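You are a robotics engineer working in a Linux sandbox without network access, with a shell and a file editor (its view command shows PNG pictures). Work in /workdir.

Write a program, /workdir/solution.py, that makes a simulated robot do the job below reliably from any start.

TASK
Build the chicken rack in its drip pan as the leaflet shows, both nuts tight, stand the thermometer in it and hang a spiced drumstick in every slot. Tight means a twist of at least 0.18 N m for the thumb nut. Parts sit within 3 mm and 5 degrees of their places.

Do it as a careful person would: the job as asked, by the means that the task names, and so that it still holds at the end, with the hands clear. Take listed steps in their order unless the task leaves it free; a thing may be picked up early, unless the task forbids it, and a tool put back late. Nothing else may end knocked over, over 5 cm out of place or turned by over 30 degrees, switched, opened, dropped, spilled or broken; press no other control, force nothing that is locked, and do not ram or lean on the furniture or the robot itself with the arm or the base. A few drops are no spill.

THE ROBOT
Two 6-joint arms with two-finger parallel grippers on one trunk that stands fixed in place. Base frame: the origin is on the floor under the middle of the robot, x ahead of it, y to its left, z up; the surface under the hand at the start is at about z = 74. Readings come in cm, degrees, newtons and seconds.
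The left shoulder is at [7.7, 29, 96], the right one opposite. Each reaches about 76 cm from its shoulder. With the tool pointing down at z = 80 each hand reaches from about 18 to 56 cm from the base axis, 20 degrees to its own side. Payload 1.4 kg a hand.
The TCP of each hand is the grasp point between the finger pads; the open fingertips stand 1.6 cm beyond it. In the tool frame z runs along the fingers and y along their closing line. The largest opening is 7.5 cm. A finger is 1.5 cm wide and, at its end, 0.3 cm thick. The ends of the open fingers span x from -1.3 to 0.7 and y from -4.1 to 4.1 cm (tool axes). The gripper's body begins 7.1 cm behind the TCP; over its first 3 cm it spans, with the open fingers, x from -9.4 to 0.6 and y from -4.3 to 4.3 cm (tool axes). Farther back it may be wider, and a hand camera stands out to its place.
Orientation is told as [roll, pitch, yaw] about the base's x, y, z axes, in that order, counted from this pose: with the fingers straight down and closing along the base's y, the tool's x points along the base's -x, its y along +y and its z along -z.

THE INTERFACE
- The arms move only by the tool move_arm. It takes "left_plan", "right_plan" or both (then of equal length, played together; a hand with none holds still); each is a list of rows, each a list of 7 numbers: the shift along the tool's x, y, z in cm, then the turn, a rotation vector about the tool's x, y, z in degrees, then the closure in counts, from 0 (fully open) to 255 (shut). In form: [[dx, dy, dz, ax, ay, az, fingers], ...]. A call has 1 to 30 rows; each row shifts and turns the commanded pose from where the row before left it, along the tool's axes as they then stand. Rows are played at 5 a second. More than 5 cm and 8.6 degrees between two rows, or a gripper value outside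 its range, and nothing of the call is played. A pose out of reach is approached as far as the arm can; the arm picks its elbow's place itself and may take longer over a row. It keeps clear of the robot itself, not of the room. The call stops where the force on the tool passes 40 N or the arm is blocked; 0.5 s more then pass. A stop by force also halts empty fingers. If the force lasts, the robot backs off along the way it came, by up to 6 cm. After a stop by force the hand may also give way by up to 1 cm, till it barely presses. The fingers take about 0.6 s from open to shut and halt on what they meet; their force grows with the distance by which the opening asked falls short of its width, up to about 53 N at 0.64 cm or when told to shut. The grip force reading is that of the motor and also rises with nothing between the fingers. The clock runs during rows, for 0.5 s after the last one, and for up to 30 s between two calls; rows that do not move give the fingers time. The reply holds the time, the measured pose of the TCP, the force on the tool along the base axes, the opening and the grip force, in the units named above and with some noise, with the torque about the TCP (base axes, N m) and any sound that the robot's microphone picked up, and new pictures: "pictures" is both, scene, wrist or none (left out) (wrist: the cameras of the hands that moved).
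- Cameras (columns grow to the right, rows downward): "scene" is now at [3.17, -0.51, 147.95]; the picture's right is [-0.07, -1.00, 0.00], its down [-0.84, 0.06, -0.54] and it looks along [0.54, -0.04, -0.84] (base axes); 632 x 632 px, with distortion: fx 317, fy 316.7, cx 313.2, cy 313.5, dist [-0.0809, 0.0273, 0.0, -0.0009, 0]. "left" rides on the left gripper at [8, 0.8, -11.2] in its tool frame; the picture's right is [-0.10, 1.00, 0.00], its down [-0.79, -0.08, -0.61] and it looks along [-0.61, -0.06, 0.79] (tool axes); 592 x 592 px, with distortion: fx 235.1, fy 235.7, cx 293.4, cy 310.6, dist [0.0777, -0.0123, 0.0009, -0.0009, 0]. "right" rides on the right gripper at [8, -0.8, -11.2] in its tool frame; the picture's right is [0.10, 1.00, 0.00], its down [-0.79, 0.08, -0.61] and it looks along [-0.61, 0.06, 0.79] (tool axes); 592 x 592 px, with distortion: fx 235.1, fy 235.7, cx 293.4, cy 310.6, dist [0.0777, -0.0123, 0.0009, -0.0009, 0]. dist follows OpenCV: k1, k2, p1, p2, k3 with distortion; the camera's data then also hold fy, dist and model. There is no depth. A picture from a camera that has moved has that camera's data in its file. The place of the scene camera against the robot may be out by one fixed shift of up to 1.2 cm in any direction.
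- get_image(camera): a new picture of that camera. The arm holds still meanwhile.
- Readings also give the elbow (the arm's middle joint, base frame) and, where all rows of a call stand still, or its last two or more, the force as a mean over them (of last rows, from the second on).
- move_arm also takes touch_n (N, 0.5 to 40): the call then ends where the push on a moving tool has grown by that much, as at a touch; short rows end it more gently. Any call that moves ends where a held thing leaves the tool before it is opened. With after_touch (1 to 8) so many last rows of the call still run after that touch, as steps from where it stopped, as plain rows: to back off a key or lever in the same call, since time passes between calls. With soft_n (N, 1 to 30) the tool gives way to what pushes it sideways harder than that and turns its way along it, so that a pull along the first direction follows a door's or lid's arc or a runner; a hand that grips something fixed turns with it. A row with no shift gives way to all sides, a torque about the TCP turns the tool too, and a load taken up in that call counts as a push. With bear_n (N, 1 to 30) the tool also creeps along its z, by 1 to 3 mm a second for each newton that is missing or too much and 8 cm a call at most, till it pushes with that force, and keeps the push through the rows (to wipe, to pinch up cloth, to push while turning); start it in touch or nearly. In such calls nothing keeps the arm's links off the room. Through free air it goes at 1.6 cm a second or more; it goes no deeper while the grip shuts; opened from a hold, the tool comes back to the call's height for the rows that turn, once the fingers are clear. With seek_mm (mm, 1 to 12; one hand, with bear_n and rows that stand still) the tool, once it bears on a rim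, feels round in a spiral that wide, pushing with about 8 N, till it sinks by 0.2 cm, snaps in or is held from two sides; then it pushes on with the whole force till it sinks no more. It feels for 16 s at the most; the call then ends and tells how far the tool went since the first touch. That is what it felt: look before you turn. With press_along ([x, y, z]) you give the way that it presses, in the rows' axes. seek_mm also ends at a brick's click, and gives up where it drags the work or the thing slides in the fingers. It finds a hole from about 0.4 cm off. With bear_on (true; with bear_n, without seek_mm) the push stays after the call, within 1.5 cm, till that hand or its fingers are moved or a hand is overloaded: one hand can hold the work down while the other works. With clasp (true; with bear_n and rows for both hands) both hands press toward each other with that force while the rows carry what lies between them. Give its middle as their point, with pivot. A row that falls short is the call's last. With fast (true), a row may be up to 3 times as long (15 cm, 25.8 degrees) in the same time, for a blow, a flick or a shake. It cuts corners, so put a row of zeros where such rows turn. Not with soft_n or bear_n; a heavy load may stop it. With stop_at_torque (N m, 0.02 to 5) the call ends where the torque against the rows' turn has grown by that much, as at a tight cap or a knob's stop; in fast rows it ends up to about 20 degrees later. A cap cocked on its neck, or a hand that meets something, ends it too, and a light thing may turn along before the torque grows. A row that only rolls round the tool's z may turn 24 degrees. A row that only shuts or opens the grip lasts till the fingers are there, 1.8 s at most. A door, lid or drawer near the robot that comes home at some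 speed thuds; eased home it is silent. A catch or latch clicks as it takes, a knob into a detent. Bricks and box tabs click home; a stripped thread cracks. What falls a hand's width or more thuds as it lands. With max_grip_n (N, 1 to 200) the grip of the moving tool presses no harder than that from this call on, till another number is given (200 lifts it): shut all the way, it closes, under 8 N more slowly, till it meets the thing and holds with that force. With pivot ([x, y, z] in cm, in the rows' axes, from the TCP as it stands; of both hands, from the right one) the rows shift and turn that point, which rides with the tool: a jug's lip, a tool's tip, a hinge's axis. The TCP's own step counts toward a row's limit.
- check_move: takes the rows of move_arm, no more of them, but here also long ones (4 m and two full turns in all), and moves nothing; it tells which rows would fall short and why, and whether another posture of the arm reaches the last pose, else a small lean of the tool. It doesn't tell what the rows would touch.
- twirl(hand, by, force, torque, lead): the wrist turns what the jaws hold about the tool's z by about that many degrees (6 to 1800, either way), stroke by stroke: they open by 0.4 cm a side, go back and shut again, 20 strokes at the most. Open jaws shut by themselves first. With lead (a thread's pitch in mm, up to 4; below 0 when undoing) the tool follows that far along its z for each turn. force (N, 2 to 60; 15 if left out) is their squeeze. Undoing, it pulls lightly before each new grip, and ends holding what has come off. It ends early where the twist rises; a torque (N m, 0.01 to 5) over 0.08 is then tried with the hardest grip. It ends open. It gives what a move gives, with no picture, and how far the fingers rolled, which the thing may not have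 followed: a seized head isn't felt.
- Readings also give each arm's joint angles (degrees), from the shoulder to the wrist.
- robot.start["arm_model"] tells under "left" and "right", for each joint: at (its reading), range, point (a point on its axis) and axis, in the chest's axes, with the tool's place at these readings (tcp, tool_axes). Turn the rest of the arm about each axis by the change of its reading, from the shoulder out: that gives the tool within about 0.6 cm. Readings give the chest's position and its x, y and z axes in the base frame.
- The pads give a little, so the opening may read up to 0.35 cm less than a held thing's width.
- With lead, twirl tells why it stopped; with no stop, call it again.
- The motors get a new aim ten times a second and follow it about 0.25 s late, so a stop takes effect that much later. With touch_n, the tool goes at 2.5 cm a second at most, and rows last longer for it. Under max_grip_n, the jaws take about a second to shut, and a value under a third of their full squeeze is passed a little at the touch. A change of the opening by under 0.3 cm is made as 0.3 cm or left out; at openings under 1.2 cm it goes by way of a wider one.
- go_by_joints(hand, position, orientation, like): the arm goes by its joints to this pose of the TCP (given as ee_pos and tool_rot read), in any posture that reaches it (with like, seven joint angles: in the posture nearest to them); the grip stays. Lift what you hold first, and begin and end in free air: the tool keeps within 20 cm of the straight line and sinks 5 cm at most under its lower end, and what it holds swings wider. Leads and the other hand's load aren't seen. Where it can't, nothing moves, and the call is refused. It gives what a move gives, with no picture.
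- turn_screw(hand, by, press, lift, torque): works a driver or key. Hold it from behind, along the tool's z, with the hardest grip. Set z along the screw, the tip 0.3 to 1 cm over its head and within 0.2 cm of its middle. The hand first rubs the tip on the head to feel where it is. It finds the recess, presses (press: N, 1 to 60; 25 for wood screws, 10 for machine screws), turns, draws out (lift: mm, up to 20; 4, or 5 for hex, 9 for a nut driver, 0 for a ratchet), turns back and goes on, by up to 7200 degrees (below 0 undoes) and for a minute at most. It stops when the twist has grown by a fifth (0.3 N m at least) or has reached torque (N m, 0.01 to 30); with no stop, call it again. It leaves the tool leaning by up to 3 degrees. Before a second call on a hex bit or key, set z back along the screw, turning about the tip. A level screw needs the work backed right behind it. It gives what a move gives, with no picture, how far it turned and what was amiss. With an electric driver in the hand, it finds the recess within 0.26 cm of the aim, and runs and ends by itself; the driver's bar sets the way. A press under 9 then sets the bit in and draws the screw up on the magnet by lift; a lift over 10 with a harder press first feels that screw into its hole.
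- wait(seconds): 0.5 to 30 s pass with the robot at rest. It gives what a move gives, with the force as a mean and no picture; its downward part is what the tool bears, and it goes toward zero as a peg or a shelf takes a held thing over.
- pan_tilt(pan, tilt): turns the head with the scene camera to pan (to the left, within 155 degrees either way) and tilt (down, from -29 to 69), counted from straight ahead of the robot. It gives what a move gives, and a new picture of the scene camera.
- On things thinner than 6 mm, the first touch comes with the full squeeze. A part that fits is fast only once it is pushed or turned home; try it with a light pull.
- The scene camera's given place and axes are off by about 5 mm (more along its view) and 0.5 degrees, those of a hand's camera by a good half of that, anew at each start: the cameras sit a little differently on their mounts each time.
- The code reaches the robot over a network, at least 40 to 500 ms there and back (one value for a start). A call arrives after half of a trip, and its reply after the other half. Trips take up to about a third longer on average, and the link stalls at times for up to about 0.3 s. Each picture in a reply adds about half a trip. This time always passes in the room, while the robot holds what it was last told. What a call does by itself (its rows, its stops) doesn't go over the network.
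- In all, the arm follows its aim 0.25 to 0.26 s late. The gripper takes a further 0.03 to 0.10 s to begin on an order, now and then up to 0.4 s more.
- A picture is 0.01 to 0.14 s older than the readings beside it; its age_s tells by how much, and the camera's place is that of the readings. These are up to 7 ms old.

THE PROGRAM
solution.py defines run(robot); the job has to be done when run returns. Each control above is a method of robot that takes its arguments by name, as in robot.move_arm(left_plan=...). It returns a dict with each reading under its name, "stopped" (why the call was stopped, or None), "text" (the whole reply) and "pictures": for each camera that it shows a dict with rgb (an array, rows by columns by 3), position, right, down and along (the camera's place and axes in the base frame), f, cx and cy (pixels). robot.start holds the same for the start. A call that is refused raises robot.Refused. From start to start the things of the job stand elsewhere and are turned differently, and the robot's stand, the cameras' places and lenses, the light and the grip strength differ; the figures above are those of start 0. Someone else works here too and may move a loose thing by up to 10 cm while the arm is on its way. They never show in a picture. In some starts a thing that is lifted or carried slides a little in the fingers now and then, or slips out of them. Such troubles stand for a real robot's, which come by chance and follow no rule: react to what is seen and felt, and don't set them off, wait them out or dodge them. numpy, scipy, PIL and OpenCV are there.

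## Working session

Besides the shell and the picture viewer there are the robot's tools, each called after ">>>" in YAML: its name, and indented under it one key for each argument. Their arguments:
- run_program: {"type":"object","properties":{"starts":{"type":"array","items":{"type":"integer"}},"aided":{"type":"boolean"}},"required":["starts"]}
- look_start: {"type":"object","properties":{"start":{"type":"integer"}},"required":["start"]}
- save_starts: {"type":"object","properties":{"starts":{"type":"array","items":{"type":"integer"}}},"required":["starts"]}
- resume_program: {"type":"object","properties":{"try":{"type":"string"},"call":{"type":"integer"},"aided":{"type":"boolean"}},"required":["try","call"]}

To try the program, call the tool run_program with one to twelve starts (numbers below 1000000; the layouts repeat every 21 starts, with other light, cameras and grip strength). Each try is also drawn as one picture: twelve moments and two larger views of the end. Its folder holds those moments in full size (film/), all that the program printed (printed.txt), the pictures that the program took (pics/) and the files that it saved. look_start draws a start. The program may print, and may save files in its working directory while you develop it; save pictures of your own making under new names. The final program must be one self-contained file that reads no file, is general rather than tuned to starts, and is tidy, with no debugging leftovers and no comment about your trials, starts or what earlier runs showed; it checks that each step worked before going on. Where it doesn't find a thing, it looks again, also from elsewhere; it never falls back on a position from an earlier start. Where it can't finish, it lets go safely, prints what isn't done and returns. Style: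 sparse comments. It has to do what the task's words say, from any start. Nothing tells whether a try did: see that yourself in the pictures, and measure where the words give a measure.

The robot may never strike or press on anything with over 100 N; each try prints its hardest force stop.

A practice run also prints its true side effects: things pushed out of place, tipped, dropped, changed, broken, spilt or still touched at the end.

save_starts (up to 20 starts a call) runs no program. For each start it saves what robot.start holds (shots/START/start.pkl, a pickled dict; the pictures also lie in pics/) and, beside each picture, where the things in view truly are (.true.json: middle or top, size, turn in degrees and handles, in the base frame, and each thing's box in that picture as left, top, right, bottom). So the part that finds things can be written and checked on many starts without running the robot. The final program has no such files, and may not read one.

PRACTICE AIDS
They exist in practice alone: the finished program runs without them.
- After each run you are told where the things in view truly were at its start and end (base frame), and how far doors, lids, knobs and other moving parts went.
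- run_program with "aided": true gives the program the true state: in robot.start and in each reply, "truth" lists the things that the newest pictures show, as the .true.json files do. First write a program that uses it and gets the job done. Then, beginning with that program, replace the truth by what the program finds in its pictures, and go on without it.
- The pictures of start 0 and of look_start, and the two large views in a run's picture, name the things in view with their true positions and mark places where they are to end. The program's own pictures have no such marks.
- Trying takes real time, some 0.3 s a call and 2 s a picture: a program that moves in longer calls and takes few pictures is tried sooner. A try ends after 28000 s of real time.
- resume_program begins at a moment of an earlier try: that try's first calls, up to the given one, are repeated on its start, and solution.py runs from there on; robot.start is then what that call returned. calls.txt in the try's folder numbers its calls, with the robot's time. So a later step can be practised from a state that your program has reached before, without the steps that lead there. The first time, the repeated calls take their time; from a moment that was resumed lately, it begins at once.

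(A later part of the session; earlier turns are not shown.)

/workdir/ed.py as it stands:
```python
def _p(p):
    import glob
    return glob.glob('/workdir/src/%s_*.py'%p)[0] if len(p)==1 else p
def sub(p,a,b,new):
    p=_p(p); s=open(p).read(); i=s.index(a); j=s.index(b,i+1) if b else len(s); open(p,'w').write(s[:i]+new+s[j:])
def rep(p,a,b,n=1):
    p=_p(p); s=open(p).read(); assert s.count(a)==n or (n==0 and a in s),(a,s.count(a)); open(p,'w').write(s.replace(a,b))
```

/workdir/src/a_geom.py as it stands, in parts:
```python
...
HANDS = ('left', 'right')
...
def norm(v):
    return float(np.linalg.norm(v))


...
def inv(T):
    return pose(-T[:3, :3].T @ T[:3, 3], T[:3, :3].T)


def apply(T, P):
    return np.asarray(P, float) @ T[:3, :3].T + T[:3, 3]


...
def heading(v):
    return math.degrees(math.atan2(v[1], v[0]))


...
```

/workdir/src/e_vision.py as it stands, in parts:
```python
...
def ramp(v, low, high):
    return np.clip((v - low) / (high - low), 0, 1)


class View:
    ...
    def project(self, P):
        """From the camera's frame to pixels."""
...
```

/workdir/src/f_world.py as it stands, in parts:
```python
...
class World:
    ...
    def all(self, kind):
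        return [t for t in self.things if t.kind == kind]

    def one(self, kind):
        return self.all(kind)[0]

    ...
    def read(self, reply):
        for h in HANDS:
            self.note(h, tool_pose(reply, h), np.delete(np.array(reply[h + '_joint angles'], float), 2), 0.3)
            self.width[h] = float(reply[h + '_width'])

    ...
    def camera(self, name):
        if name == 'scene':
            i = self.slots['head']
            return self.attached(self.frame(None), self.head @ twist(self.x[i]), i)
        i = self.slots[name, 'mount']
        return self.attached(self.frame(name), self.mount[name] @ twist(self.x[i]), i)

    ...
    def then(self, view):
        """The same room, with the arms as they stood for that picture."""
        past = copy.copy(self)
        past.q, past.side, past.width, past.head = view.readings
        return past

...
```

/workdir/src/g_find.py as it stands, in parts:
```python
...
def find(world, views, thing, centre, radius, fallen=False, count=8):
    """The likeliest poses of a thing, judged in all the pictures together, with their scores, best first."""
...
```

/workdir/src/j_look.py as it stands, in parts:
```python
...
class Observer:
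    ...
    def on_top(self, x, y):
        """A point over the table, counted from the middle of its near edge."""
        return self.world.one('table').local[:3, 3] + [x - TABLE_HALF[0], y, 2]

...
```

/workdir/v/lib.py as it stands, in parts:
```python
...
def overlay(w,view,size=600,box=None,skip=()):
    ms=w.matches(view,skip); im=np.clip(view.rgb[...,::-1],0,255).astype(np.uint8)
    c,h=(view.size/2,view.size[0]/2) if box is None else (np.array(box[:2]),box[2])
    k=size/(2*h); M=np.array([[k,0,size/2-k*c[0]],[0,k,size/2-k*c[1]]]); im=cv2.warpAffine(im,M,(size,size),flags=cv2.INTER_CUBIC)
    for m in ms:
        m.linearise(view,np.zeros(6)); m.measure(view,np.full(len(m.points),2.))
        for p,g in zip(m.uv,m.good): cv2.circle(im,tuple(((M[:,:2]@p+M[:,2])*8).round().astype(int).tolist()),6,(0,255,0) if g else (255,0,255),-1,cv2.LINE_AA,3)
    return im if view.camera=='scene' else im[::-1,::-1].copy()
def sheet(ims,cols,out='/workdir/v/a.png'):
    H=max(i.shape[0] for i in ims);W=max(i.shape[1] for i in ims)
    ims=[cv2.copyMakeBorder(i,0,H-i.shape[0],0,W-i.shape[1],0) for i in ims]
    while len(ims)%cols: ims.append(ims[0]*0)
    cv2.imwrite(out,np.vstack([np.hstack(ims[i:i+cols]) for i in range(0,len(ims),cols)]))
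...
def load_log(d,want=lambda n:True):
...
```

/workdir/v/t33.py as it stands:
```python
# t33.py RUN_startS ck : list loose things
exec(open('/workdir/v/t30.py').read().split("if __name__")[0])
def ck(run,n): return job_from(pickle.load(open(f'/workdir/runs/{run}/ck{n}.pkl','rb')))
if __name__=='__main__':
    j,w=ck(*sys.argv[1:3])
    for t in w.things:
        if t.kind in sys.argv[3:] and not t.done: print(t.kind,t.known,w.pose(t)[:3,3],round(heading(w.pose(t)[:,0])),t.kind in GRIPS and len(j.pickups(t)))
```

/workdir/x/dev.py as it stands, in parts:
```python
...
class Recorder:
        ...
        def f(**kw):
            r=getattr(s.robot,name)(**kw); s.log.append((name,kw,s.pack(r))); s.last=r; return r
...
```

```bash
cd /workdir; cat src/e_vision.py; cat v/lib.py; head -30 runs/030_start31/dbg.txt | cut -c1-150
```

```text
# ---------------------------------------------------------------- pictures

def camera_pose(picture):
    u, _, vt = np.linalg.svd(np.c_[picture['right'], picture['down'], picture['along']])
    return pose(picture['position'], u @ vt)


def ramp(v, low, high):
    return np.clip((v - low) / (high - low), 0, 1)


class View:
    def __init__(self, camera, picture):
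        self.camera = camera
        self.told = camera_pose(picture)
        self.f = np.array([picture['f'], picture.get('fy', picture['f'])])
        self.centre = np.array([picture['cx'], picture['cy']])
        self.dist = np.asarray(picture.get('dist', np.zeros(5)), float)
        rgb = np.asarray(picture['rgb'], np.float32)
        self.size = np.array(rgb.shape[1::-1])
        few = rgb[::4, ::4].reshape(-1, 3)
        pale = few[few.min(1) >= np.percentile(few.min(1), 88)]
        white = np.median(pale, axis=0) + 1
        self.rgb = cv2.GaussianBlur(rgb * (white.mean() / white) * min(200 / white.mean(), 1.8), (0, 0), 0.7)
        self.maps = {}
        self.readings = None

    def project(self, P):
        """From the camera's frame to pixels."""
        k1, k2, p1, p2 = self.dist[:4]
        z = np.maximum(P[..., 2], 0.5)
        x, y = np.clip(P[..., 0] / z, -1.6, 1.6), np.clip(P[..., 1] / z, -1.6, 1.6)
        r = x * x + y * y
        g = 1 + r * (k1 + r * k2) + 2 * (p1 * y + p2 * x)
        return np.stack([x * g + p2 * r, y * g + p1 * r], -1) * self.f + self.centre

    def slope(self, P):
        """Pixels, and how they follow each point's shift."""
        uv = self.project(P)
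        return uv, np.stack([self.project(P + 1e-3 * e) - uv for e in (X, Y, Z)], -1) * 1e3

    def inside(self, P, margin=3):
        uv = self.project(P)
        return (P[..., 2] > 2) & (uv >= margin).all(-1) & (uv < self.size - 1 - margin).all(-1)

    def at(self, image, uv):
        ij = np.clip((uv + 0.5).astype(int), 0, self.size - 1)
        return image[ij[..., 1], ij[..., 0]]

    def colour(self, name):
        """How far each pixel has that colour, from 0 to 1."""
        if name not in self.maps:
            r, g, b = np.log(self.rgb + 12).transpose(2, 0, 1)
            light = self.rgb.mean(2)
            warmth = r - b
            around = cv2.GaussianBlur(np.dstack([warmth, g, np.ones_like(g)])[::4, ::4]
                                      * ((warmth > 0.3) & (r - g < 0.42))[::4, ::4, None] + np.float32([6e-4, 4e-3, 1e-3]), (0, 0), 9)
            around = cv2.resize(around[..., :2] / around[..., 2:], tuple(self.size))
            plain = ramp(warmth / around[..., 0], 0.72, 0.35)
            self.maps.update(grey=plain * ramp(light, 35, 70), black=plain * ramp(light, 140, 70),
                             orange=ramp(r - g, 0.33, 0.45) * ramp(self.rgb[..., 0], 85, 130),
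                             pine=(1 - plain) * ramp(g - around[..., 1], 0.05, 0.25) * ramp(r - g, 0.46, 0.38))
            self.maps['laden'] = np.maximum(ramp(self.rgb[..., 0], 90, 135), self.maps['orange'])
        return self.maps[name]

    def edge_field(self, blur):
        """Per pixel: the doubled direction of edges, and the ways in which light and redness grow."""
        if 'edges' not in self.maps:
            def soft(image, floor):
                g = np.dstack([cv2.Sobel(image, -1, 1, 0), cv2.Sobel(image, -1, 0, 1)]) / 8
                size = np.hypot(g[..., 0], g[..., 1])
                return g / (cv2.dilate(size, np.ones((3, 3))) + floor)[..., None]
            logs = np.log(self.rgb + 20)
            light = soft(logs @ np.float32([0.2, 0.3, 0.5]), 0.06)
            red = soft(cv2.GaussianBlur(logs[..., 0] - logs[..., 1], (0, 0), 0.8), 0.04)
            x, y = light[..., 0], light[..., 1]
            self.maps['edges'] = np.dstack([x * x - y * y, 2 * x * y, light * np.hypot(x, y)[..., None], red])
        if blur not in self.maps:
            self.maps[blur] = cv2.GaussianBlur(self.maps['edges'], (0, 0), blur) * max(1.0, 0.9 * blur)
        return self.maps[blur]

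    def find_edges(self, uv, normal, look, reach):
        """The likeliest edge along each outward normal: its offset in pixels, and how clear it is."""
        far = math.ceil(reach.max()) + 1.5
        s = np.arange(-far, far + 0.1, 0.5)
        line = uv[:, None] + s[:, None] * normal[:, None]
        along = (normal[:, ::-1] * [1.3, -1.3])[:, None]
        profile = sum(cv2.remap(self.rgb, (line + k * along).astype(np.float32), None, cv2.INTER_LINEAR,
                                borderMode=cv2.BORDER_REPLICATE) for k in (-1, 0, 1)) / 3
        step = profile[:, 2:] - profile[:, :-2]
        logs = np.log(profile + 12)
        ratio = logs[:, 2:] - logs[:, :-2]
        size, level = np.linalg.norm(step, axis=2) / 1.73, profile[:, 1:-1].mean(2)
        lighter, look, s = step.sum(2) > 0, look[:, None], s[2:-2]
        suits = np.select([look == DARK, look == BRIGHT, look == ORANGE, look == METAL],
                          [lighter * (0.15 + 0.85 * ramp(level - 2 * size, 110, 50)), ~lighter,
                           ramp(ratio[..., 1] - ratio[..., 0], 0.005, 0.04),
                           0.25 + 0.75 * ramp(ratio[..., 0] - ratio[..., 2], -0.03, 0.03)], 1.0)
        clear = (suits * size / (level + 60))[:, 1:-1] / 0.03
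        peak = (size[:, 1:-1] >= size[:, 2:]) & (size[:, 1:-1] > size[:, :-2]) & (abs(s) <= reach[:, None])
        score = peak * clear ** 2 / (1 + clear) ** 1.5 * np.exp(-(s / reach[:, None]) ** 2)
        i, rows = score.argmax(1), np.arange(len(uv))
        a, b, c = size[rows, i], size[rows, i + 1], size[rows, i + 2]
        offset = s[i] + 0.25 * np.clip((a - c) / (a - 2 * b + c - 1e-6), -1, 1)
        return offset, peak[rows, i] * ramp(clear[rows, i], 0.25, 1.2)


def field_weights(normal, look):
    """What to multiply the edge field with, for edges of that look and outward normal."""
    x, y = normal.T
    light = np.select([look == DARK, look == BRIGHT, look == METAL], [0.7, -0.7, -0.3])[:, None]
    red = -1.0 * (look == ORANGE)[:, None]
    return np.c_[np.c_[x * x - y * y, 2 * x * y] * (1 - abs(light) - abs(red)), normal * light, normal * red]

import glob,pickle,json,sys,time,os
for f in sorted(glob.glob('/workdir/src/[a-z]_*.py')): exec(compile(open(f).read(),f,'exec'))
np.set_printoptions(precision=2,suppress=True,linewidth=190)
KIND={'drip pan':'pan','rack upright':'upright','cross brace':'brace','slotted rail':'rail','oven thermometer':'thermometer','spiced drumstick':'drumstick','thumb nut':'nut'}
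MID={'pan':1,'upright':8.2,'brace':0,'rail':1,'thermometer':0,'drumstick':0,'nut':.9}
def true_pose(t):
    k=KIND[t['name']]
    R=Rz(t['yaw'])@Rx(t['tilt']) if k in('drumstick','thermometer') else Rz(t['yaw']+90)
    return k,pose(np.array(t['centre'])-R[:,2]*MID[k],R)
def overlay(w,view,size=600,box=None,skip=()):
    ms=w.matches(view,skip); im=np.clip(view.rgb[...,::-1],0,255).astype(np.uint8)
    c,h=(view.size/2,view.size[0]/2) if box is None else (np.array(box[:2]),box[2])
    k=size/(2*h); M=np.array([[k,0,size/2-k*c[0]],[0,k,size/2-k*c[1]]]); im=cv2.warpAffine(im,M,(size,size),flags=cv2.INTER_CUBIC)
    for m in ms:
        m.linearise(view,np.zeros(6)); m.measure(view,np.full(len(m.points),2.))
        for p,g in zip(m.uv,m.good): cv2.circle(im,tuple(((M[:,:2]@p+M[:,2])*8).round().astype(int).tolist()),6,(0,255,0) if g else (255,0,255),-1,cv2.LINE_AA,3)
    return im if view.camera=='scene' else im[::-1,::-1].copy()
def sheet(ims,cols,out='/workdir/v/a.png'):
    H=max(i.shape[0] for i in ims);W=max(i.shape[1] for i in ims)
    ims=[cv2.copyMakeBorder(i,0,H-i.shape[0],0,W-i.shape[1],0) for i in ims]
    while len(ims)%cols: ims.append(ims[0]*0)
    cv2.imwrite(out,np.vstack([np.hstack(ims[i:i+cols]) for i in range(0,len(ims),cols)]))
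def load_pic(f):
    j=json.load(open(f[:-4]+'.json')); j['rgb']=cv2.imread(f)[...,::-1]; return j
def load_log(d,want=lambda n:True):
    L=pickle.load(open('/workdir/runs/%s/log.pkl'%d,'rb'))
    F=sorted(glob.glob('/workdir/runs/%s/pics/*.png'%d),key=lambda f:int(os.path.basename(f).split('_')[0]))
    N=[(p['rgb'],c) for n,kw,r in L[1:] for c,p in (r.get('pictures') or {}).items()]
    F=F[-len(N):] if len(F)-3>=len(N) else F[3:]
    M={k:f for k,f in zip(N,F)}; assert all(k[1] in f for k,f in M.items())
    for n,kw,r in L:
        if r.get('pictures'): r={**r,'pictures':{c:{**p,'rgb':p['rgb'] and want(p['rgb']) and cv2.imread(M[p['rgb'],c])[...,::-1],'n':p['rgb']} for c,p in r['pictures'].items()}}
        yield n,kw,r
def layout(s):
    d=pickle.load(open(f'/workdir/shots/{s}/start.pkl','rb')); w=World(d)
    for t,T in zip(w.things,pickle.load(open(f'/workdir/v/w{s//10}.pkl','rb'))[s]):
        if T is not None: w.put(t,T,lying(.1,.3))
    class R: start=d
    return w,{h:Arm(R,w,h) for h in HANDS}
def surveyed(s):
    d=pickle.load(open(sorted(glob.glob(f'/workdir/runs/02[67]_start{s}/ck*.pkl'))[0],'rb'))
    class R: start=pickle.load(open('/workdir/shots/0/start.pkl','rb'))
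    j=Job(R) if 'Job' in globals() else Carrier(R); w=j.world; vars(w).update(d['w'])
    for t,v in zip(w.things,d['things']): vars(t).update(v)
    b=w.one('block'); 
    if s==4: w.put(b,pose((45,-46,74)),lying(.1,.1))
    if s==0:
        for t,p in zip(w.all('nut'),((32,-38,74),(43,-47,74))): w.put(t,pose(p),lying(.1,.1))
    if s==2: w.put(w.one('table'),pose((52.5,-2.5,74)),lying(.1,.1))
    if j.pan.local[0,0]<0: w.respin(j.pan,pose(R=Rz(180)))
    return j,w
   5 find leaflet 3s 0.85(77,6) 0.40(77,10) 0.37(78,15)
   5 find board 6s 0.86(57,19) 0.79(55,-20) 0.67(63,19) 0.37(27,-17)
   5 find drumstick 2s 0.92(62,-20) 0.75(69,-21) 0.69(42,-16) 0.69(72,15)
   5 find pan 1s 0.75(57,-2) 0.52(63,-1) 0.49(51,-2)
   5 find table 0s 0.30(69,-1) 0.25(70,13) 0.21(70,6)
   5 find rail 2s 0.74(55,36) 0.48(50,36) 0.43(60,35)
   5 find brace 1s 0.94(52,46) 0.75(46,47) 0.72(58,46)
   5 find upright 1s 0.55(43,-44) 0.53(57,-44)
   7 see l inn 1.42 br9 ra9 d
   9 see l inn 0.45 br9 ra9 d99996
  11 see l inn 0.52 pa9 ra7 d9898
  15 see r inn 1.17 pa9 up9 d999999665
  17 see r inn 0.41 up9 up9 d99999
  19 see r inn 0.37 up9 up8 d
  21 see r inn 0.28 up8 d99
  21 find block 4s 0.15(47,-52) 0.11(82,-52) 0.11(91,-50)
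  21 find thermometer 4s 0.64(76,-35) 0.28(102,-24) 0.27(102,-44)
  21 find nut 1s 0.76(51,-43) 0.61(40,-36) 0.33(57,14) 0.31(43,15)
  21 STEP the far upright 66.7 47.0
  25 see r inn 0.19 ra9 d566 | pa 1.00 moved 0.03/0.0
  27 see r inn 0.05 br9 ra9 d55 | pa 0.94 moved 0.00/0.0
  29 see r inn 0.04 br9 ra9 d78 | pa 0.95 moved 0.00/0.0
  31 settle [-0.14 -0.04 -0.14] [-0.19 -0.08 -0.15] [ 0.04 -0.06  0.09]
  32 jaws (0, 40) 0.29 36.6
  38 see r inn 0.17 br9 ra8 d966 | pa 0.98 moved 0.22/0.1
  38 PLAN upright 0s right w 4.0 5.6 at [ 44. -45.  89.] q [-30.  13. 117.  18.  65. -34.] to [57. -1. 89.] q [ 33.  51.  58.  36. 108.  23.] cost 0.5
  43 see r inn 0.15 pa8 up9 ra9 nu8 nu9 th7 d7988867 | up 0.92 moved 0.02/0.0 [ 0.23 -0.01  0.01]
  45 see r inn 0.07 pa8 up8 nu9 d7888878 | up 0.94 moved 0.02/0.0 [0.22 0.01 0.01]
  47 see r inn 0.05 pa8 up8 nu8 d8997779 | up 0.93 moved 0.01/0.0 [0.22 0.03 0.02]
  48 jaws (0, 200) 3.96 59.5
```

```bash
cd /workdir && cat v/t30.py | head -30; cat > v/t40.py <<'EOF'
# survey_end(run) -> j,w,views (scene + right-hand survey views)
exec(open('/workdir/v/t33.py').read().split("if __name__=='__main__'")[0])
def survey_end(run):
    n=min(int(os.path.basename(f)[2:-4]) for f in glob.glob(f'/workdir/runs/{run}/ck*.pkl'))
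    j,w=ck(run,n); V=[]
    for name,kw,r in load_log(run,lambda k:k<=n):
        for c,p in (r.get('pictures') or {}).items():
            if name=='start' or p['n']>n: continue
            v=View(c,p)
            v.readings=r['world'][2] if 'world' in r else ({h:np.delete(np.array(r[h+'_joint angles'],float),2) for h in HANDS},dict(w.side),dict(w.width),w.head)
            V.append(v)
    return j,w,V
if __name__=='__main__':
    ims=[]
    for run in sys.argv[1:]:
        j,w,V=survey_end(run); b=w.one('block'); P=j.on_top(32,-39)
        for v in V[-4:]:
            p=w.then(v); uv=v.project(apply(inv(p.camera(v.camera)[0]),P))
            ims.append(overlay(p,v,370,(*uv,110),w.things))
    sheet(ims,4)
EOF
v/py v/t40.py 030_start31 030_start26 030_start3 030_start16
```

```text
# replay doubtful looks ('pre' snapshots) with the present follow: t30.py RUN_startS [calls]
exec(open('/workdir/v/lib.py').read())
def job_from(d):
    class R: start=pickle.load(open('/workdir/shots/0/start.pkl','rb'))
    j=Job(R); w=j.world; vars(w).update(d['w']); vars(j).update(d['job'])
    for t,v in zip(w.things,d['things']):
        vars(t).update(v)
        if isinstance(t.parent,int): t.parent=w.things[t.parent]
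    for h,a in j.arms.items(): vars(a).update({k:v for k,v in d['arms'][h].items() if not k.startswith('drag')})
    h=d.get('hop'); j.hop=h and Hop(h[0],w.things[h[1]],j.arms[h[2]],Grip(*h[3]),Reach(*h[4]),Reach(*h[5]),h[6])
    return j,w
if __name__=='__main__':
  IM=[]
  for spec in sys.argv[1:]:
    run,calls=spec.split(':'); calls=[int(c) for c in calls.split(',')]
    lines={int(l.split()[0]):l for l in open(f'/workdir/runs/{run}/dbg.txt') if l.split()[1:2]==['see']}
    L=list(load_log(run,lambda n:any(c-2<=n<=c for c in calls)))
    for c in calls:
        r=L[c][2]; n=len(lines[c].split()[2]); print(lines[c].strip()[:200])
        if 'pre' not in r: continue
        j,w=job_from(pickle.loads(r['pre']))
        V=[w.view(*list(L[i][2]['pictures'].items())[0]) for i in range(c-n+1,c+1)]
        kinds=[s.split()[0] for s in lines[c].split('|')[1:]]; tool=w.pose(V[0].camera)[:3,3]
        things=[min((t for t in w.things if t.known and t.kind[:2]==k),key=lambda t:norm(w.pose(t)[:3,3]-tool)-9*(t.parent in HANDS)) for k in kinds]
        A=[t.local for t in things]; t0=time.time(); s=w.follow(V,things)
        print('     now',*['| %s %.2f moved %.2f/%.1f'%(t.kind[:2],s.get(t,-1),norm(gap(l,t.local)[:3]),norm(gap(l,t.local)[3:])) for t,l in zip(things,A)],'%.1fs'%(time.time()-t0))
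        IM+=[overlay(w,v,480) for v in V]
  sheet(IM[:6],min(3,len(IM)))
```

View /workdir/v/a.png

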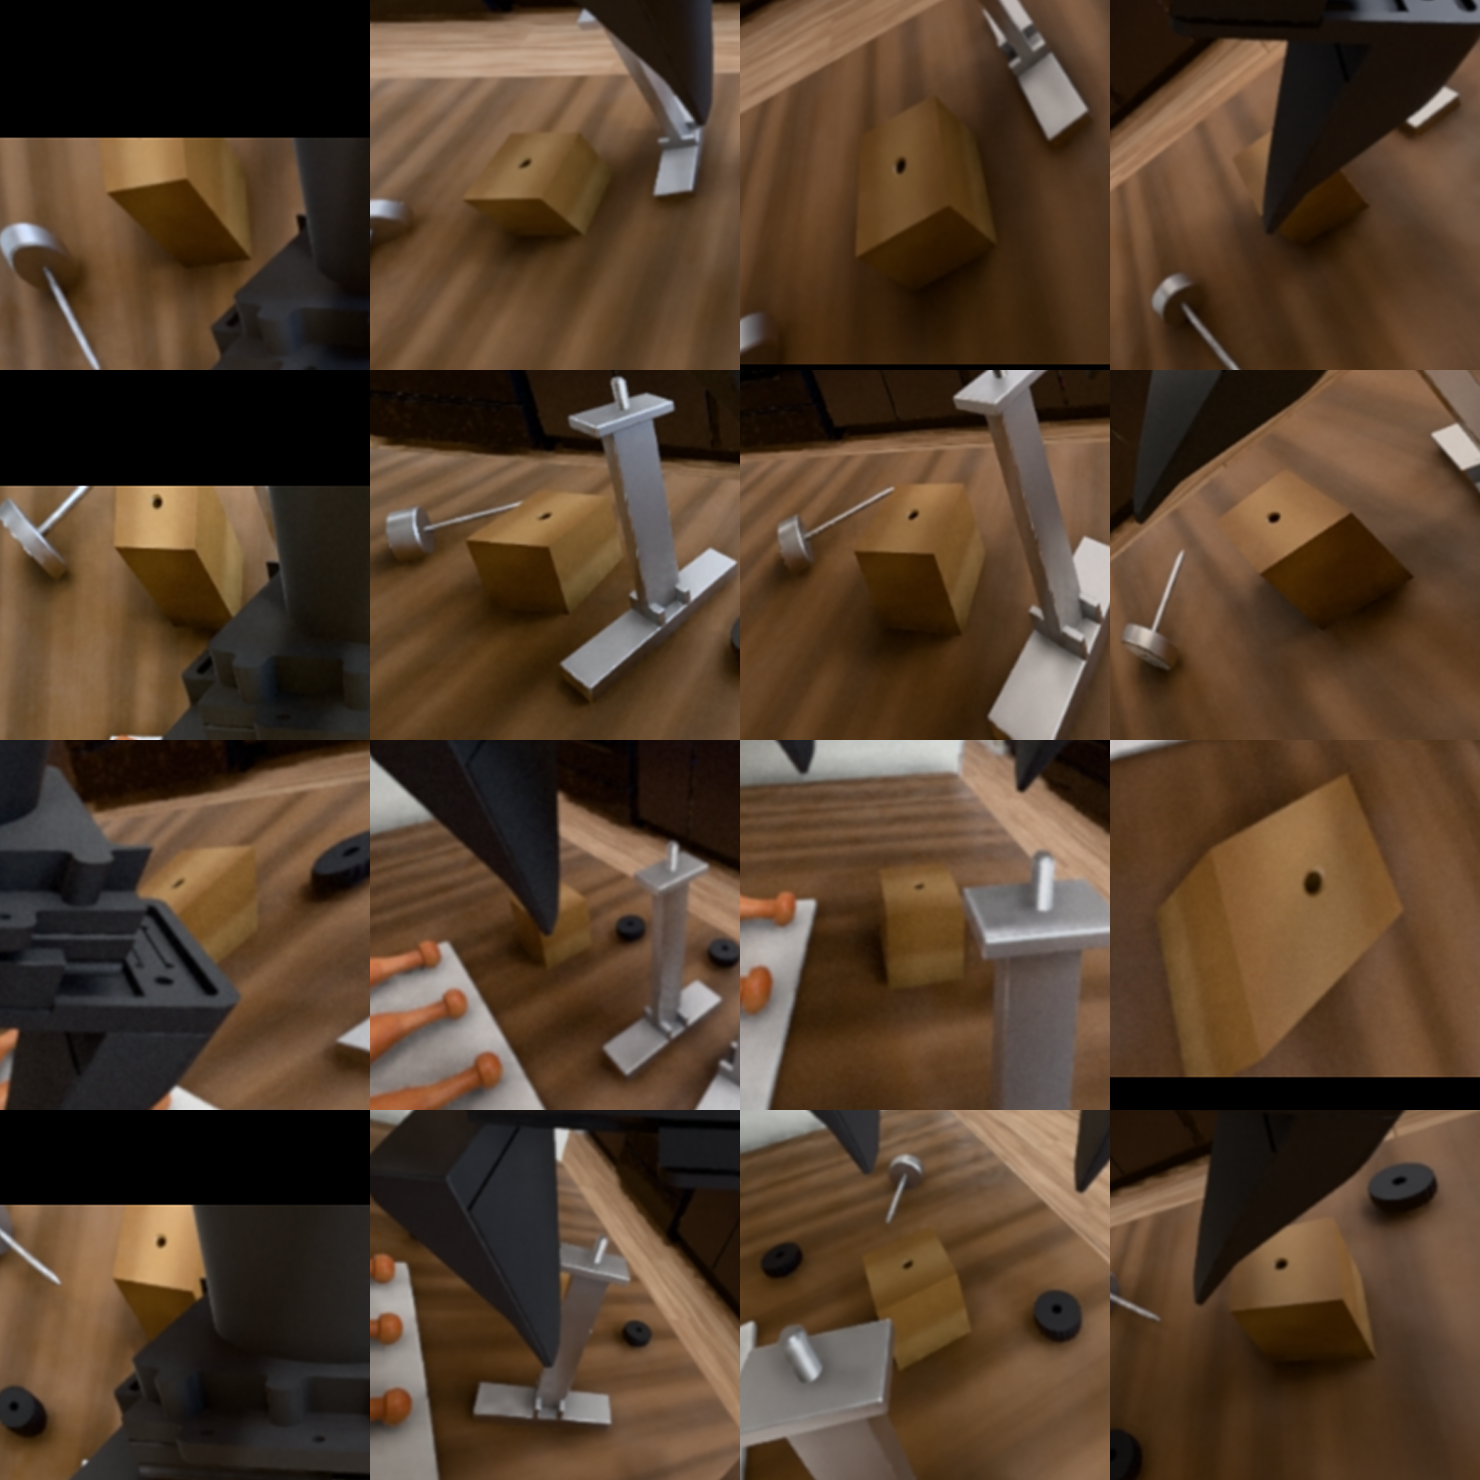

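```bash
cd /workdir && cat > v/t41.py <<'EOF'
exec(open('/workdir/v/t40.py').read().split("if __name__=='__main__':\n")[0])
ims=[]
for run in sys.argv[1:]:
    j,w,V=survey_end(run)
    for v in [V[0]]+V[-3:]:
        r,g,b=np.log(cv2.GaussianBlur(v.rgb,(0,0),1)+3).transpose(2,0,1)
        y=(g-b)-1.0*(r-g)
        wood=(r-b>0.4)&(r-g<0.6)&(v.rgb.mean(2)>25)
        m=np.median(y[wood])
        im=cv2.applyColorMap((np.clip((y-m+0.2)/0.7,0,1)*255).astype(np.uint8),cv2.COLORMAP_JET)
        im=cv2.resize(im,(370,370),interpolation=cv2.INTER_AREA); ims.append(im if v.camera=='scene' else im[::-1,::-1]); print(round(m,2),np.median((r-g)[wood]).round(2),end=' | ')
    print()
sheet(ims,4)
EOF
v/py v/t41.py 030_start31 030_start26 030_start3 030_start16
```

```text
0.07 0.25 | 0.03 0.25 | 0.04 0.31 | 0.06 0.35 | 
0.14 0.27 | 0.05 0.25 | 0.06 0.32 | 0.09 0.35 | 
0.02 0.25 | -0.0 0.3 | 0.05 0.36 | 0.05 0.35 | 
0.08 0.25 | 0.03 0.29 | 0.04 0.26 | 0.08 0.35 | 
```

View /workdir/v/a.png

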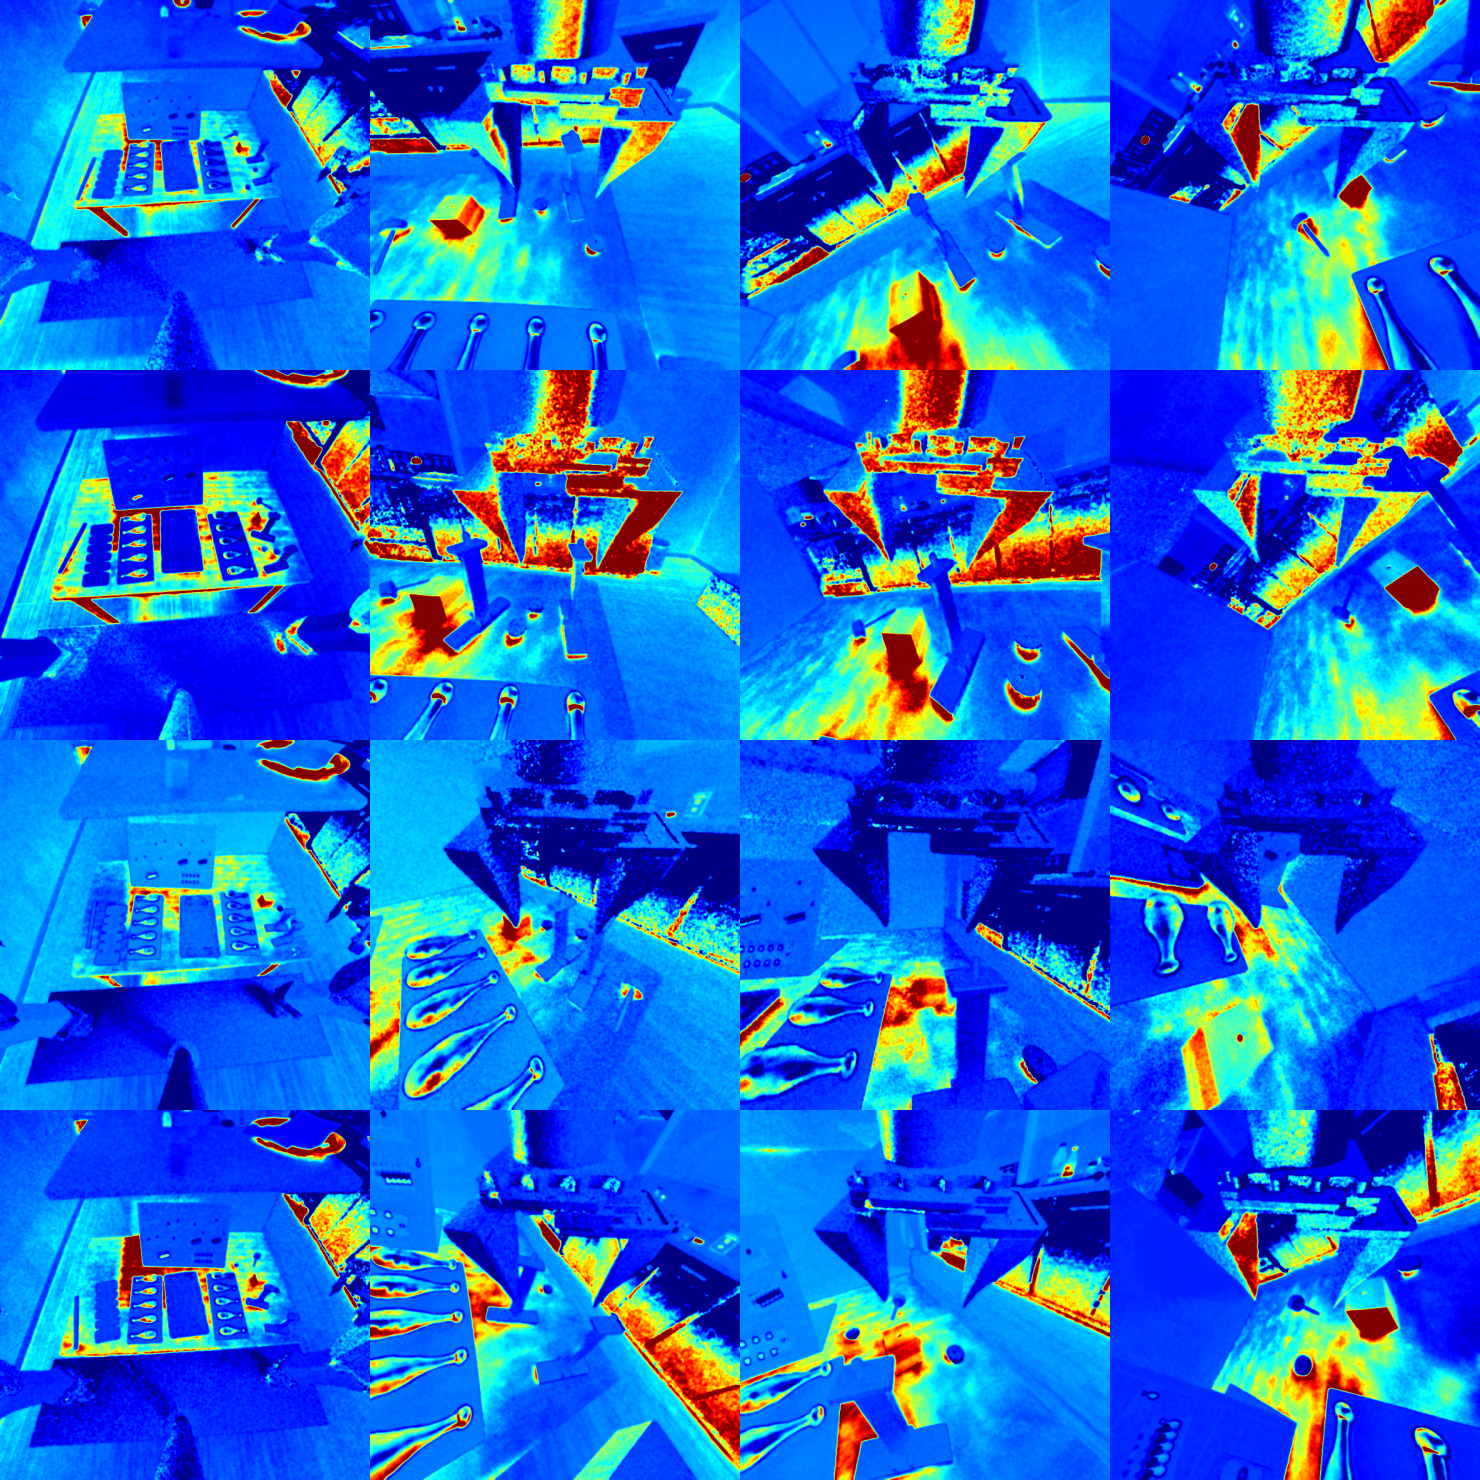

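```bash
cd /workdir && cat > v/t41.py <<'EOF'
exec(open('/workdir/v/t40.py').read().split("if __name__=='__main__':\n")[0])
ims=[]
for run in sys.argv[1:]:
    j,w,V=survey_end(run)
    for v in [V[0]]+V[-3:]:
        r,g,b=cv2.GaussianBlur(v.rgb,(0,0),1).transpose(2,0,1)
        y=(g-b)-0.3*(r-g)
        im=cv2.applyColorMap((np.clip(y/60,0,1)*255).astype(np.uint8),cv2.COLORMAP_JET)
        im=cv2.resize(im,(330,330),interpolation=cv2.INTER_AREA); ims.append(im if v.camera=='scene' else im[::-1,::-1])
sheet(ims,4)
EOF
v/py v/t41.py 030_start31 030_start26 030_start3
```

```text
(no output)
```

View /workdir/v/a.png

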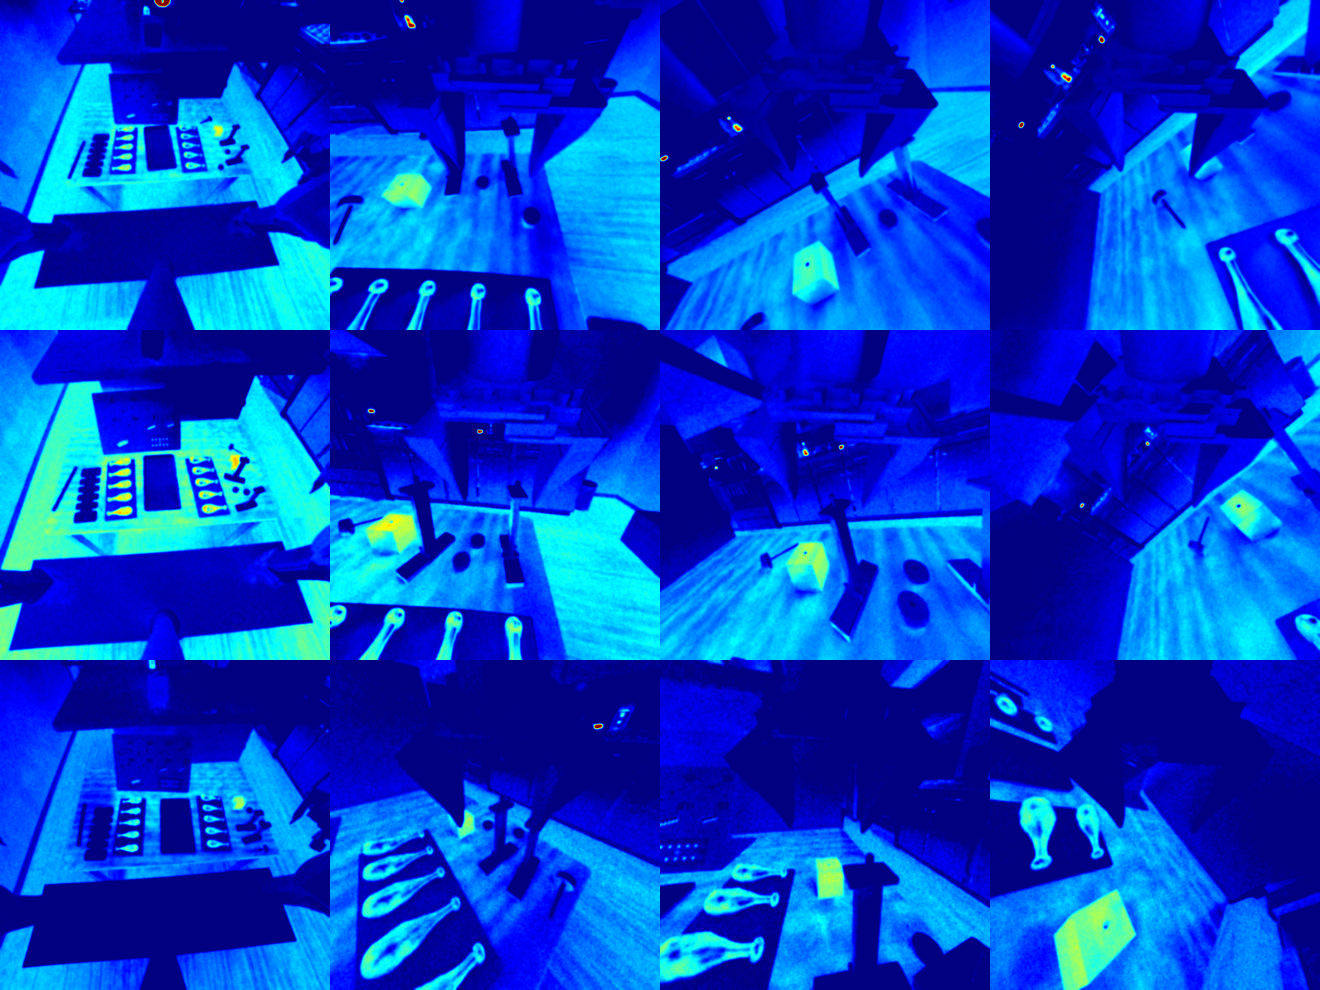

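```bash
cd /workdir && python - <<'EOF'
exec(open('ed.py').read())
rep('e',"""            warmth = r - b
            around = cv2.GaussianBlur(np.dstack([warmth, g, np.ones_like(g)])[::4, ::4]
                                      * ((warmth > 0.3) & (r - g < 0.42))[::4, ::4, None] + np.float32([6e-4, 4e-3, 1e-3]), (0, 0), 9)
""","""            warmth, yellow = r - b, cv2.GaussianBlur(self.rgb @ np.float32([-0.3, 1.3, -1]), (0, 0), 1)
            wood = np.dstack([warmth, yellow, np.ones_like(g)]) * ((warmth > 0.3) & (r - g < 0.42))[..., None]
            around = cv2.GaussianBlur(wood[::4, ::4] + np.float32([6e-4, 2e-2, 1e-3]), (0, 0), 9)
""")
rep('e',"pine=(1 - plain) * ramp(g - around[..., 1], 0.05, 0.25) * ramp(r - g, 0.46, 0.38))","pine=ramp(yellow / np.maximum(around[..., 1], 14), 1.1, 1.7))")
EOF
cat > v/t42.py <<'EOF'
exec(open('/workdir/v/t40.py').read().split("if __name__=='__main__':\n")[0])
kinds=sys.argv[1].split(',')
for run in sum([sorted(glob.glob('/workdir/runs/'+a)) for a in sys.argv[2:]],[]):
    run=os.path.basename(run); j,w,V=survey_end(run); V=[V[0]]+V[-4:]; out=[]
    for k in ('block','thermometer','nut'):
        for t in w.all(k): t.known=False
    for k in kinds:
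        t0=time.time(); f=find(w,V,w.one(k),(55,0),65,count=6+len(w.all(k))); g=[]
        for s,T in f:
            if all(norm(T[:3,3]-U[:3,3])>4 for _,U in g): g.append((s,T))
        out.append(' '.join('%.2f(%.1f,%.1f,%.0f)'%(s,*(T[:3,3]-j.on_top(0,0))[:2],heading(T[:,0])) for s,T in g[:len(w.all(k))+1]))
    print(run,*out,flush=True); del V
EOF
(v/py v/t42.py block '030_*' > /tmp/a.txt &  v/py v/t42.py block '029_*' > /tmp/b.txt; wait; cat /tmp/a.txt /tmp/b.txt)
```

```text
030_start13 0.45(31.3,-38.5,-1) 0.07(22.9,-13.0,-28)
030_start15 0.49(31.2,-38.5,-0) 0.12(0.9,-4.4,-42)
030_start16 0.50(31.6,-38.5,1) 0.08(4.5,-3.6,2)
030_start17 0.49(31.6,-38.6,1) 0.08(2.9,-47.3,2)
030_start22 0.50(31.4,-38.6,-0) 0.18(35.2,27.8,-14)
030_start25 0.56(31.8,-38.6,-0) 0.18(2.2,-43.2,-27)
030_start26 0.45(31.4,-38.5,-0) 0.11(2.6,-44.2,13)
030_start3 0.49(31.4,-38.4,-2) 0.08(28.7,-42.5,-0)
030_start31 0.39(31.7,-38.5,-0) 0.09(24.5,-9.8,-5)
030_start32 0.48(31.4,-38.5,-0) 0.11(22.7,-11.6,-48)
030_start35 0.45(32.4,-38.5,0) 0.09(46.0,28.6,36)
030_start6 0.57(31.2,-38.6,1) 0.11(42.3,24.7,-16)
029_start0 0.54(31.2,-38.4,-1) 0.07(25.8,-37.0,52)
029_start1 0.46(31.2,-38.6,0) 0.05(8.1,-48.5,-42)
029_start10 0.57(31.4,-38.5,-0)
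029_start11 0.56(31.1,-38.4,-0) 0.14(26.7,-38.0,-13)
029_start12 0.61(32.0,-38.5,-0) 0.09(5.2,-18.5,-12)
029_start14 0.51(32.1,-38.5,2) 0.10(5.7,-4.0,-29)
029_start19 0.52(32.0,-38.5,-0) 0.16(36.5,27.4,20)
029_start2 0.56(31.8,-38.5,-2) 0.18(30.3,28.5,-13)
029_start4 0.52(32.1,-38.5,-1) 0.11(41.0,28.3,-0)
029_start5 0.57(31.4,-38.6,1) 0.08(33.3,-44.0,14)
029_start7 0.44(32.0,-38.5,-0) 0.13(4.8,-23.7,-7)
029_start8 0.52(31.9,-38.5,1) 0.14(27.1,-14.4,3)
```

```bash
cd /workdir; for s in 0 1 5 10; do echo "== $s"; grep -E "TROUBLE|END" runs/029_start$s/dbg.txt | cut -c1-150 | tail -7; done; cat v/t31.py; sed -n 1,25p v/t8.py
```

```text
== 0
1150 END [] sim 1998.1 wall 3136.0912642478943
== 1
 403 TROUBLE the fingers missed the nut ['fit_nut2244', 'tighten2306']
 454 TROUBLE the fingers missed the nut ['fit_nut2232', 'bring1966', 'take1910']
 524 TROUBLE the nut cannot be found ['recover2012', 'seek1795']
 578 TROUBLE the nut cannot be found ['fit_nut2232', 'bring1965', 'candidates1953', 'seek1795']
 628 TROUBLE the nut cannot be found ['fit_nut2232', 'bring1965', 'candidates1953', 'seek1795']
 630 END ['the far nut', 'the thermometer', 'drumstick 1', 'drumstick 2', 'drumstick 3', 'drumstick 4', 'drumstick 5', 'drumstick 6', 'drumstick 7', '
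== 5
 155 TROUBLE stopped in row 9 (left hand): the held thing left the tool; the commanded pose is now the measured one ['fit_brace2187', 'glide1477', 'fo
 170 TROUBLE the brace is not where it was ['fit_brace2172', 'bring1962', 'discard1945', 'set_down1936', 'confirm1678']
 217 TROUBLE there is no grip on the brace ['fit_brace2172', 'bring1965', 'plan1872']
 217 TROUBLE there is no grip on the brace ['fit_brace2172', 'bring1965', 'plan1872']
 221 END ['the brace', 'the rail', 'the near nut', 'the far nut', 'the thermometer', 'drumstick 1', 'drumstick 2', 'drumstick 3', 'drumstick 4', 'drum
== 10
 343 TROUBLE that is beyond the reach of the right arm ['fit_nut2244', 'tighten2314', 'glide1476']
 820 TROUBLE that is beyond the reach of the right arm ['hang_drumstick2340', 'bring1966', 'take1900', 'glide1476']
 906 TROUBLE that is beyond the reach of the right arm ['hang_drumstick2340', 'bring1967', 'glide1476']
1130 END [] sim 1802.4 wall 3222.265792131424
exec(open('/workdir/v/lib.py').read())
src=open('/workdir/v/t24.py').read(); exec(src[src.index('def rack'):].split('\nif __name__')[0].split('\nfor ')[0])
for s in map(int,sys.argv[1:]):
    j,w=surveyed(s); x=j.pan.local[0,3]; rack(j,w,x-4 if x>47 else x); T=w.pose(w.one('rail'))
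    w.put(w.one('thermometer'),pose(apply(T,BOSS*Z)-2.95*Z),np.zeros(6),j.pan)
    for side in (-1,1):
      out=[]
      for xs in SLOTS[::-1]:
        way=[pose(apply(T,(xs,side*o,0))+(HANG+.9)*Z,Rz(heading(T[:,0])+90)) for o in (7.5,5,KNOB_OUT)]
        loose=j.candidates('drumstick',way[-1]); ends=j.options(loose[0],way,1.0); H=[h for t in loose for h in j.hops(t,j.pickups(t),ends,way)]
        h=cheapest(H); al=[r.cost for r in ends.values() if abs(r.spin[0,1])<.01]
        out.append('%s sp%d/%d c%.1f al%d'%(h.arm.hand[0],heading(h.take.spin[:,0])-heading(w.pose(h.thing)[2,:2]),heading(h.give.spin[:,0]),h.cost,len(al)) if h else 'none al%d'%len(al))
      print(s,side,' | '.join(out))
exec(open('/workdir/v/lib.py').read())
def built(w,n):
    pan=w.one('pan'); P=w.pose(pan); P=P@pose(R=Rz(0 if P[0,0]>0 else 180))
    L=[(w.all('upright')[0],(SPAN,0,FLOOR)),(w.all('upright')[1],(-SPAN,0,FLOOR)),(w.one('brace'),(0,0,2.15)),(w.one('rail'),(0,0,15.15)),(w.all('nut')[0],(SPAN,0,15.45)),(w.all('nut')[1],(-SPAN,0,15.45))]
    for t,p in L[:n]: w.put(t,P@pose(p),lying(.1,.1))
    return P
if __name__=='__main__':
  for s in range(20):
    w,A=layout(s); P=built(w,2); t=w.one('brace'); G=P@pose((0,0,2.15)); now=w.pose(t)
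    a=A['left']; S=reaches(a,t,[shifted(now,3*Z),now],1.6); out=[]
    for way in [[pose((0,0,1.8))]]+[[pose((0,y,6),Ry(p)),pose((0,0,5),Ry(p)),pose((0,0,1.8))] for y in (4,-4) for p in (13,-13)]:
        E=reaches(a,t,[G@T for T in way]+[G],1.0); c=[S[i].cost+E[i].cost+GRIPS['brace'][i].cost for i in S if i in E]
        out.append('%d/%d %.1f'%(len(E),len(c),min(c,default=99)))
    print(s,P[:2,3].round(),len(S),out)
```

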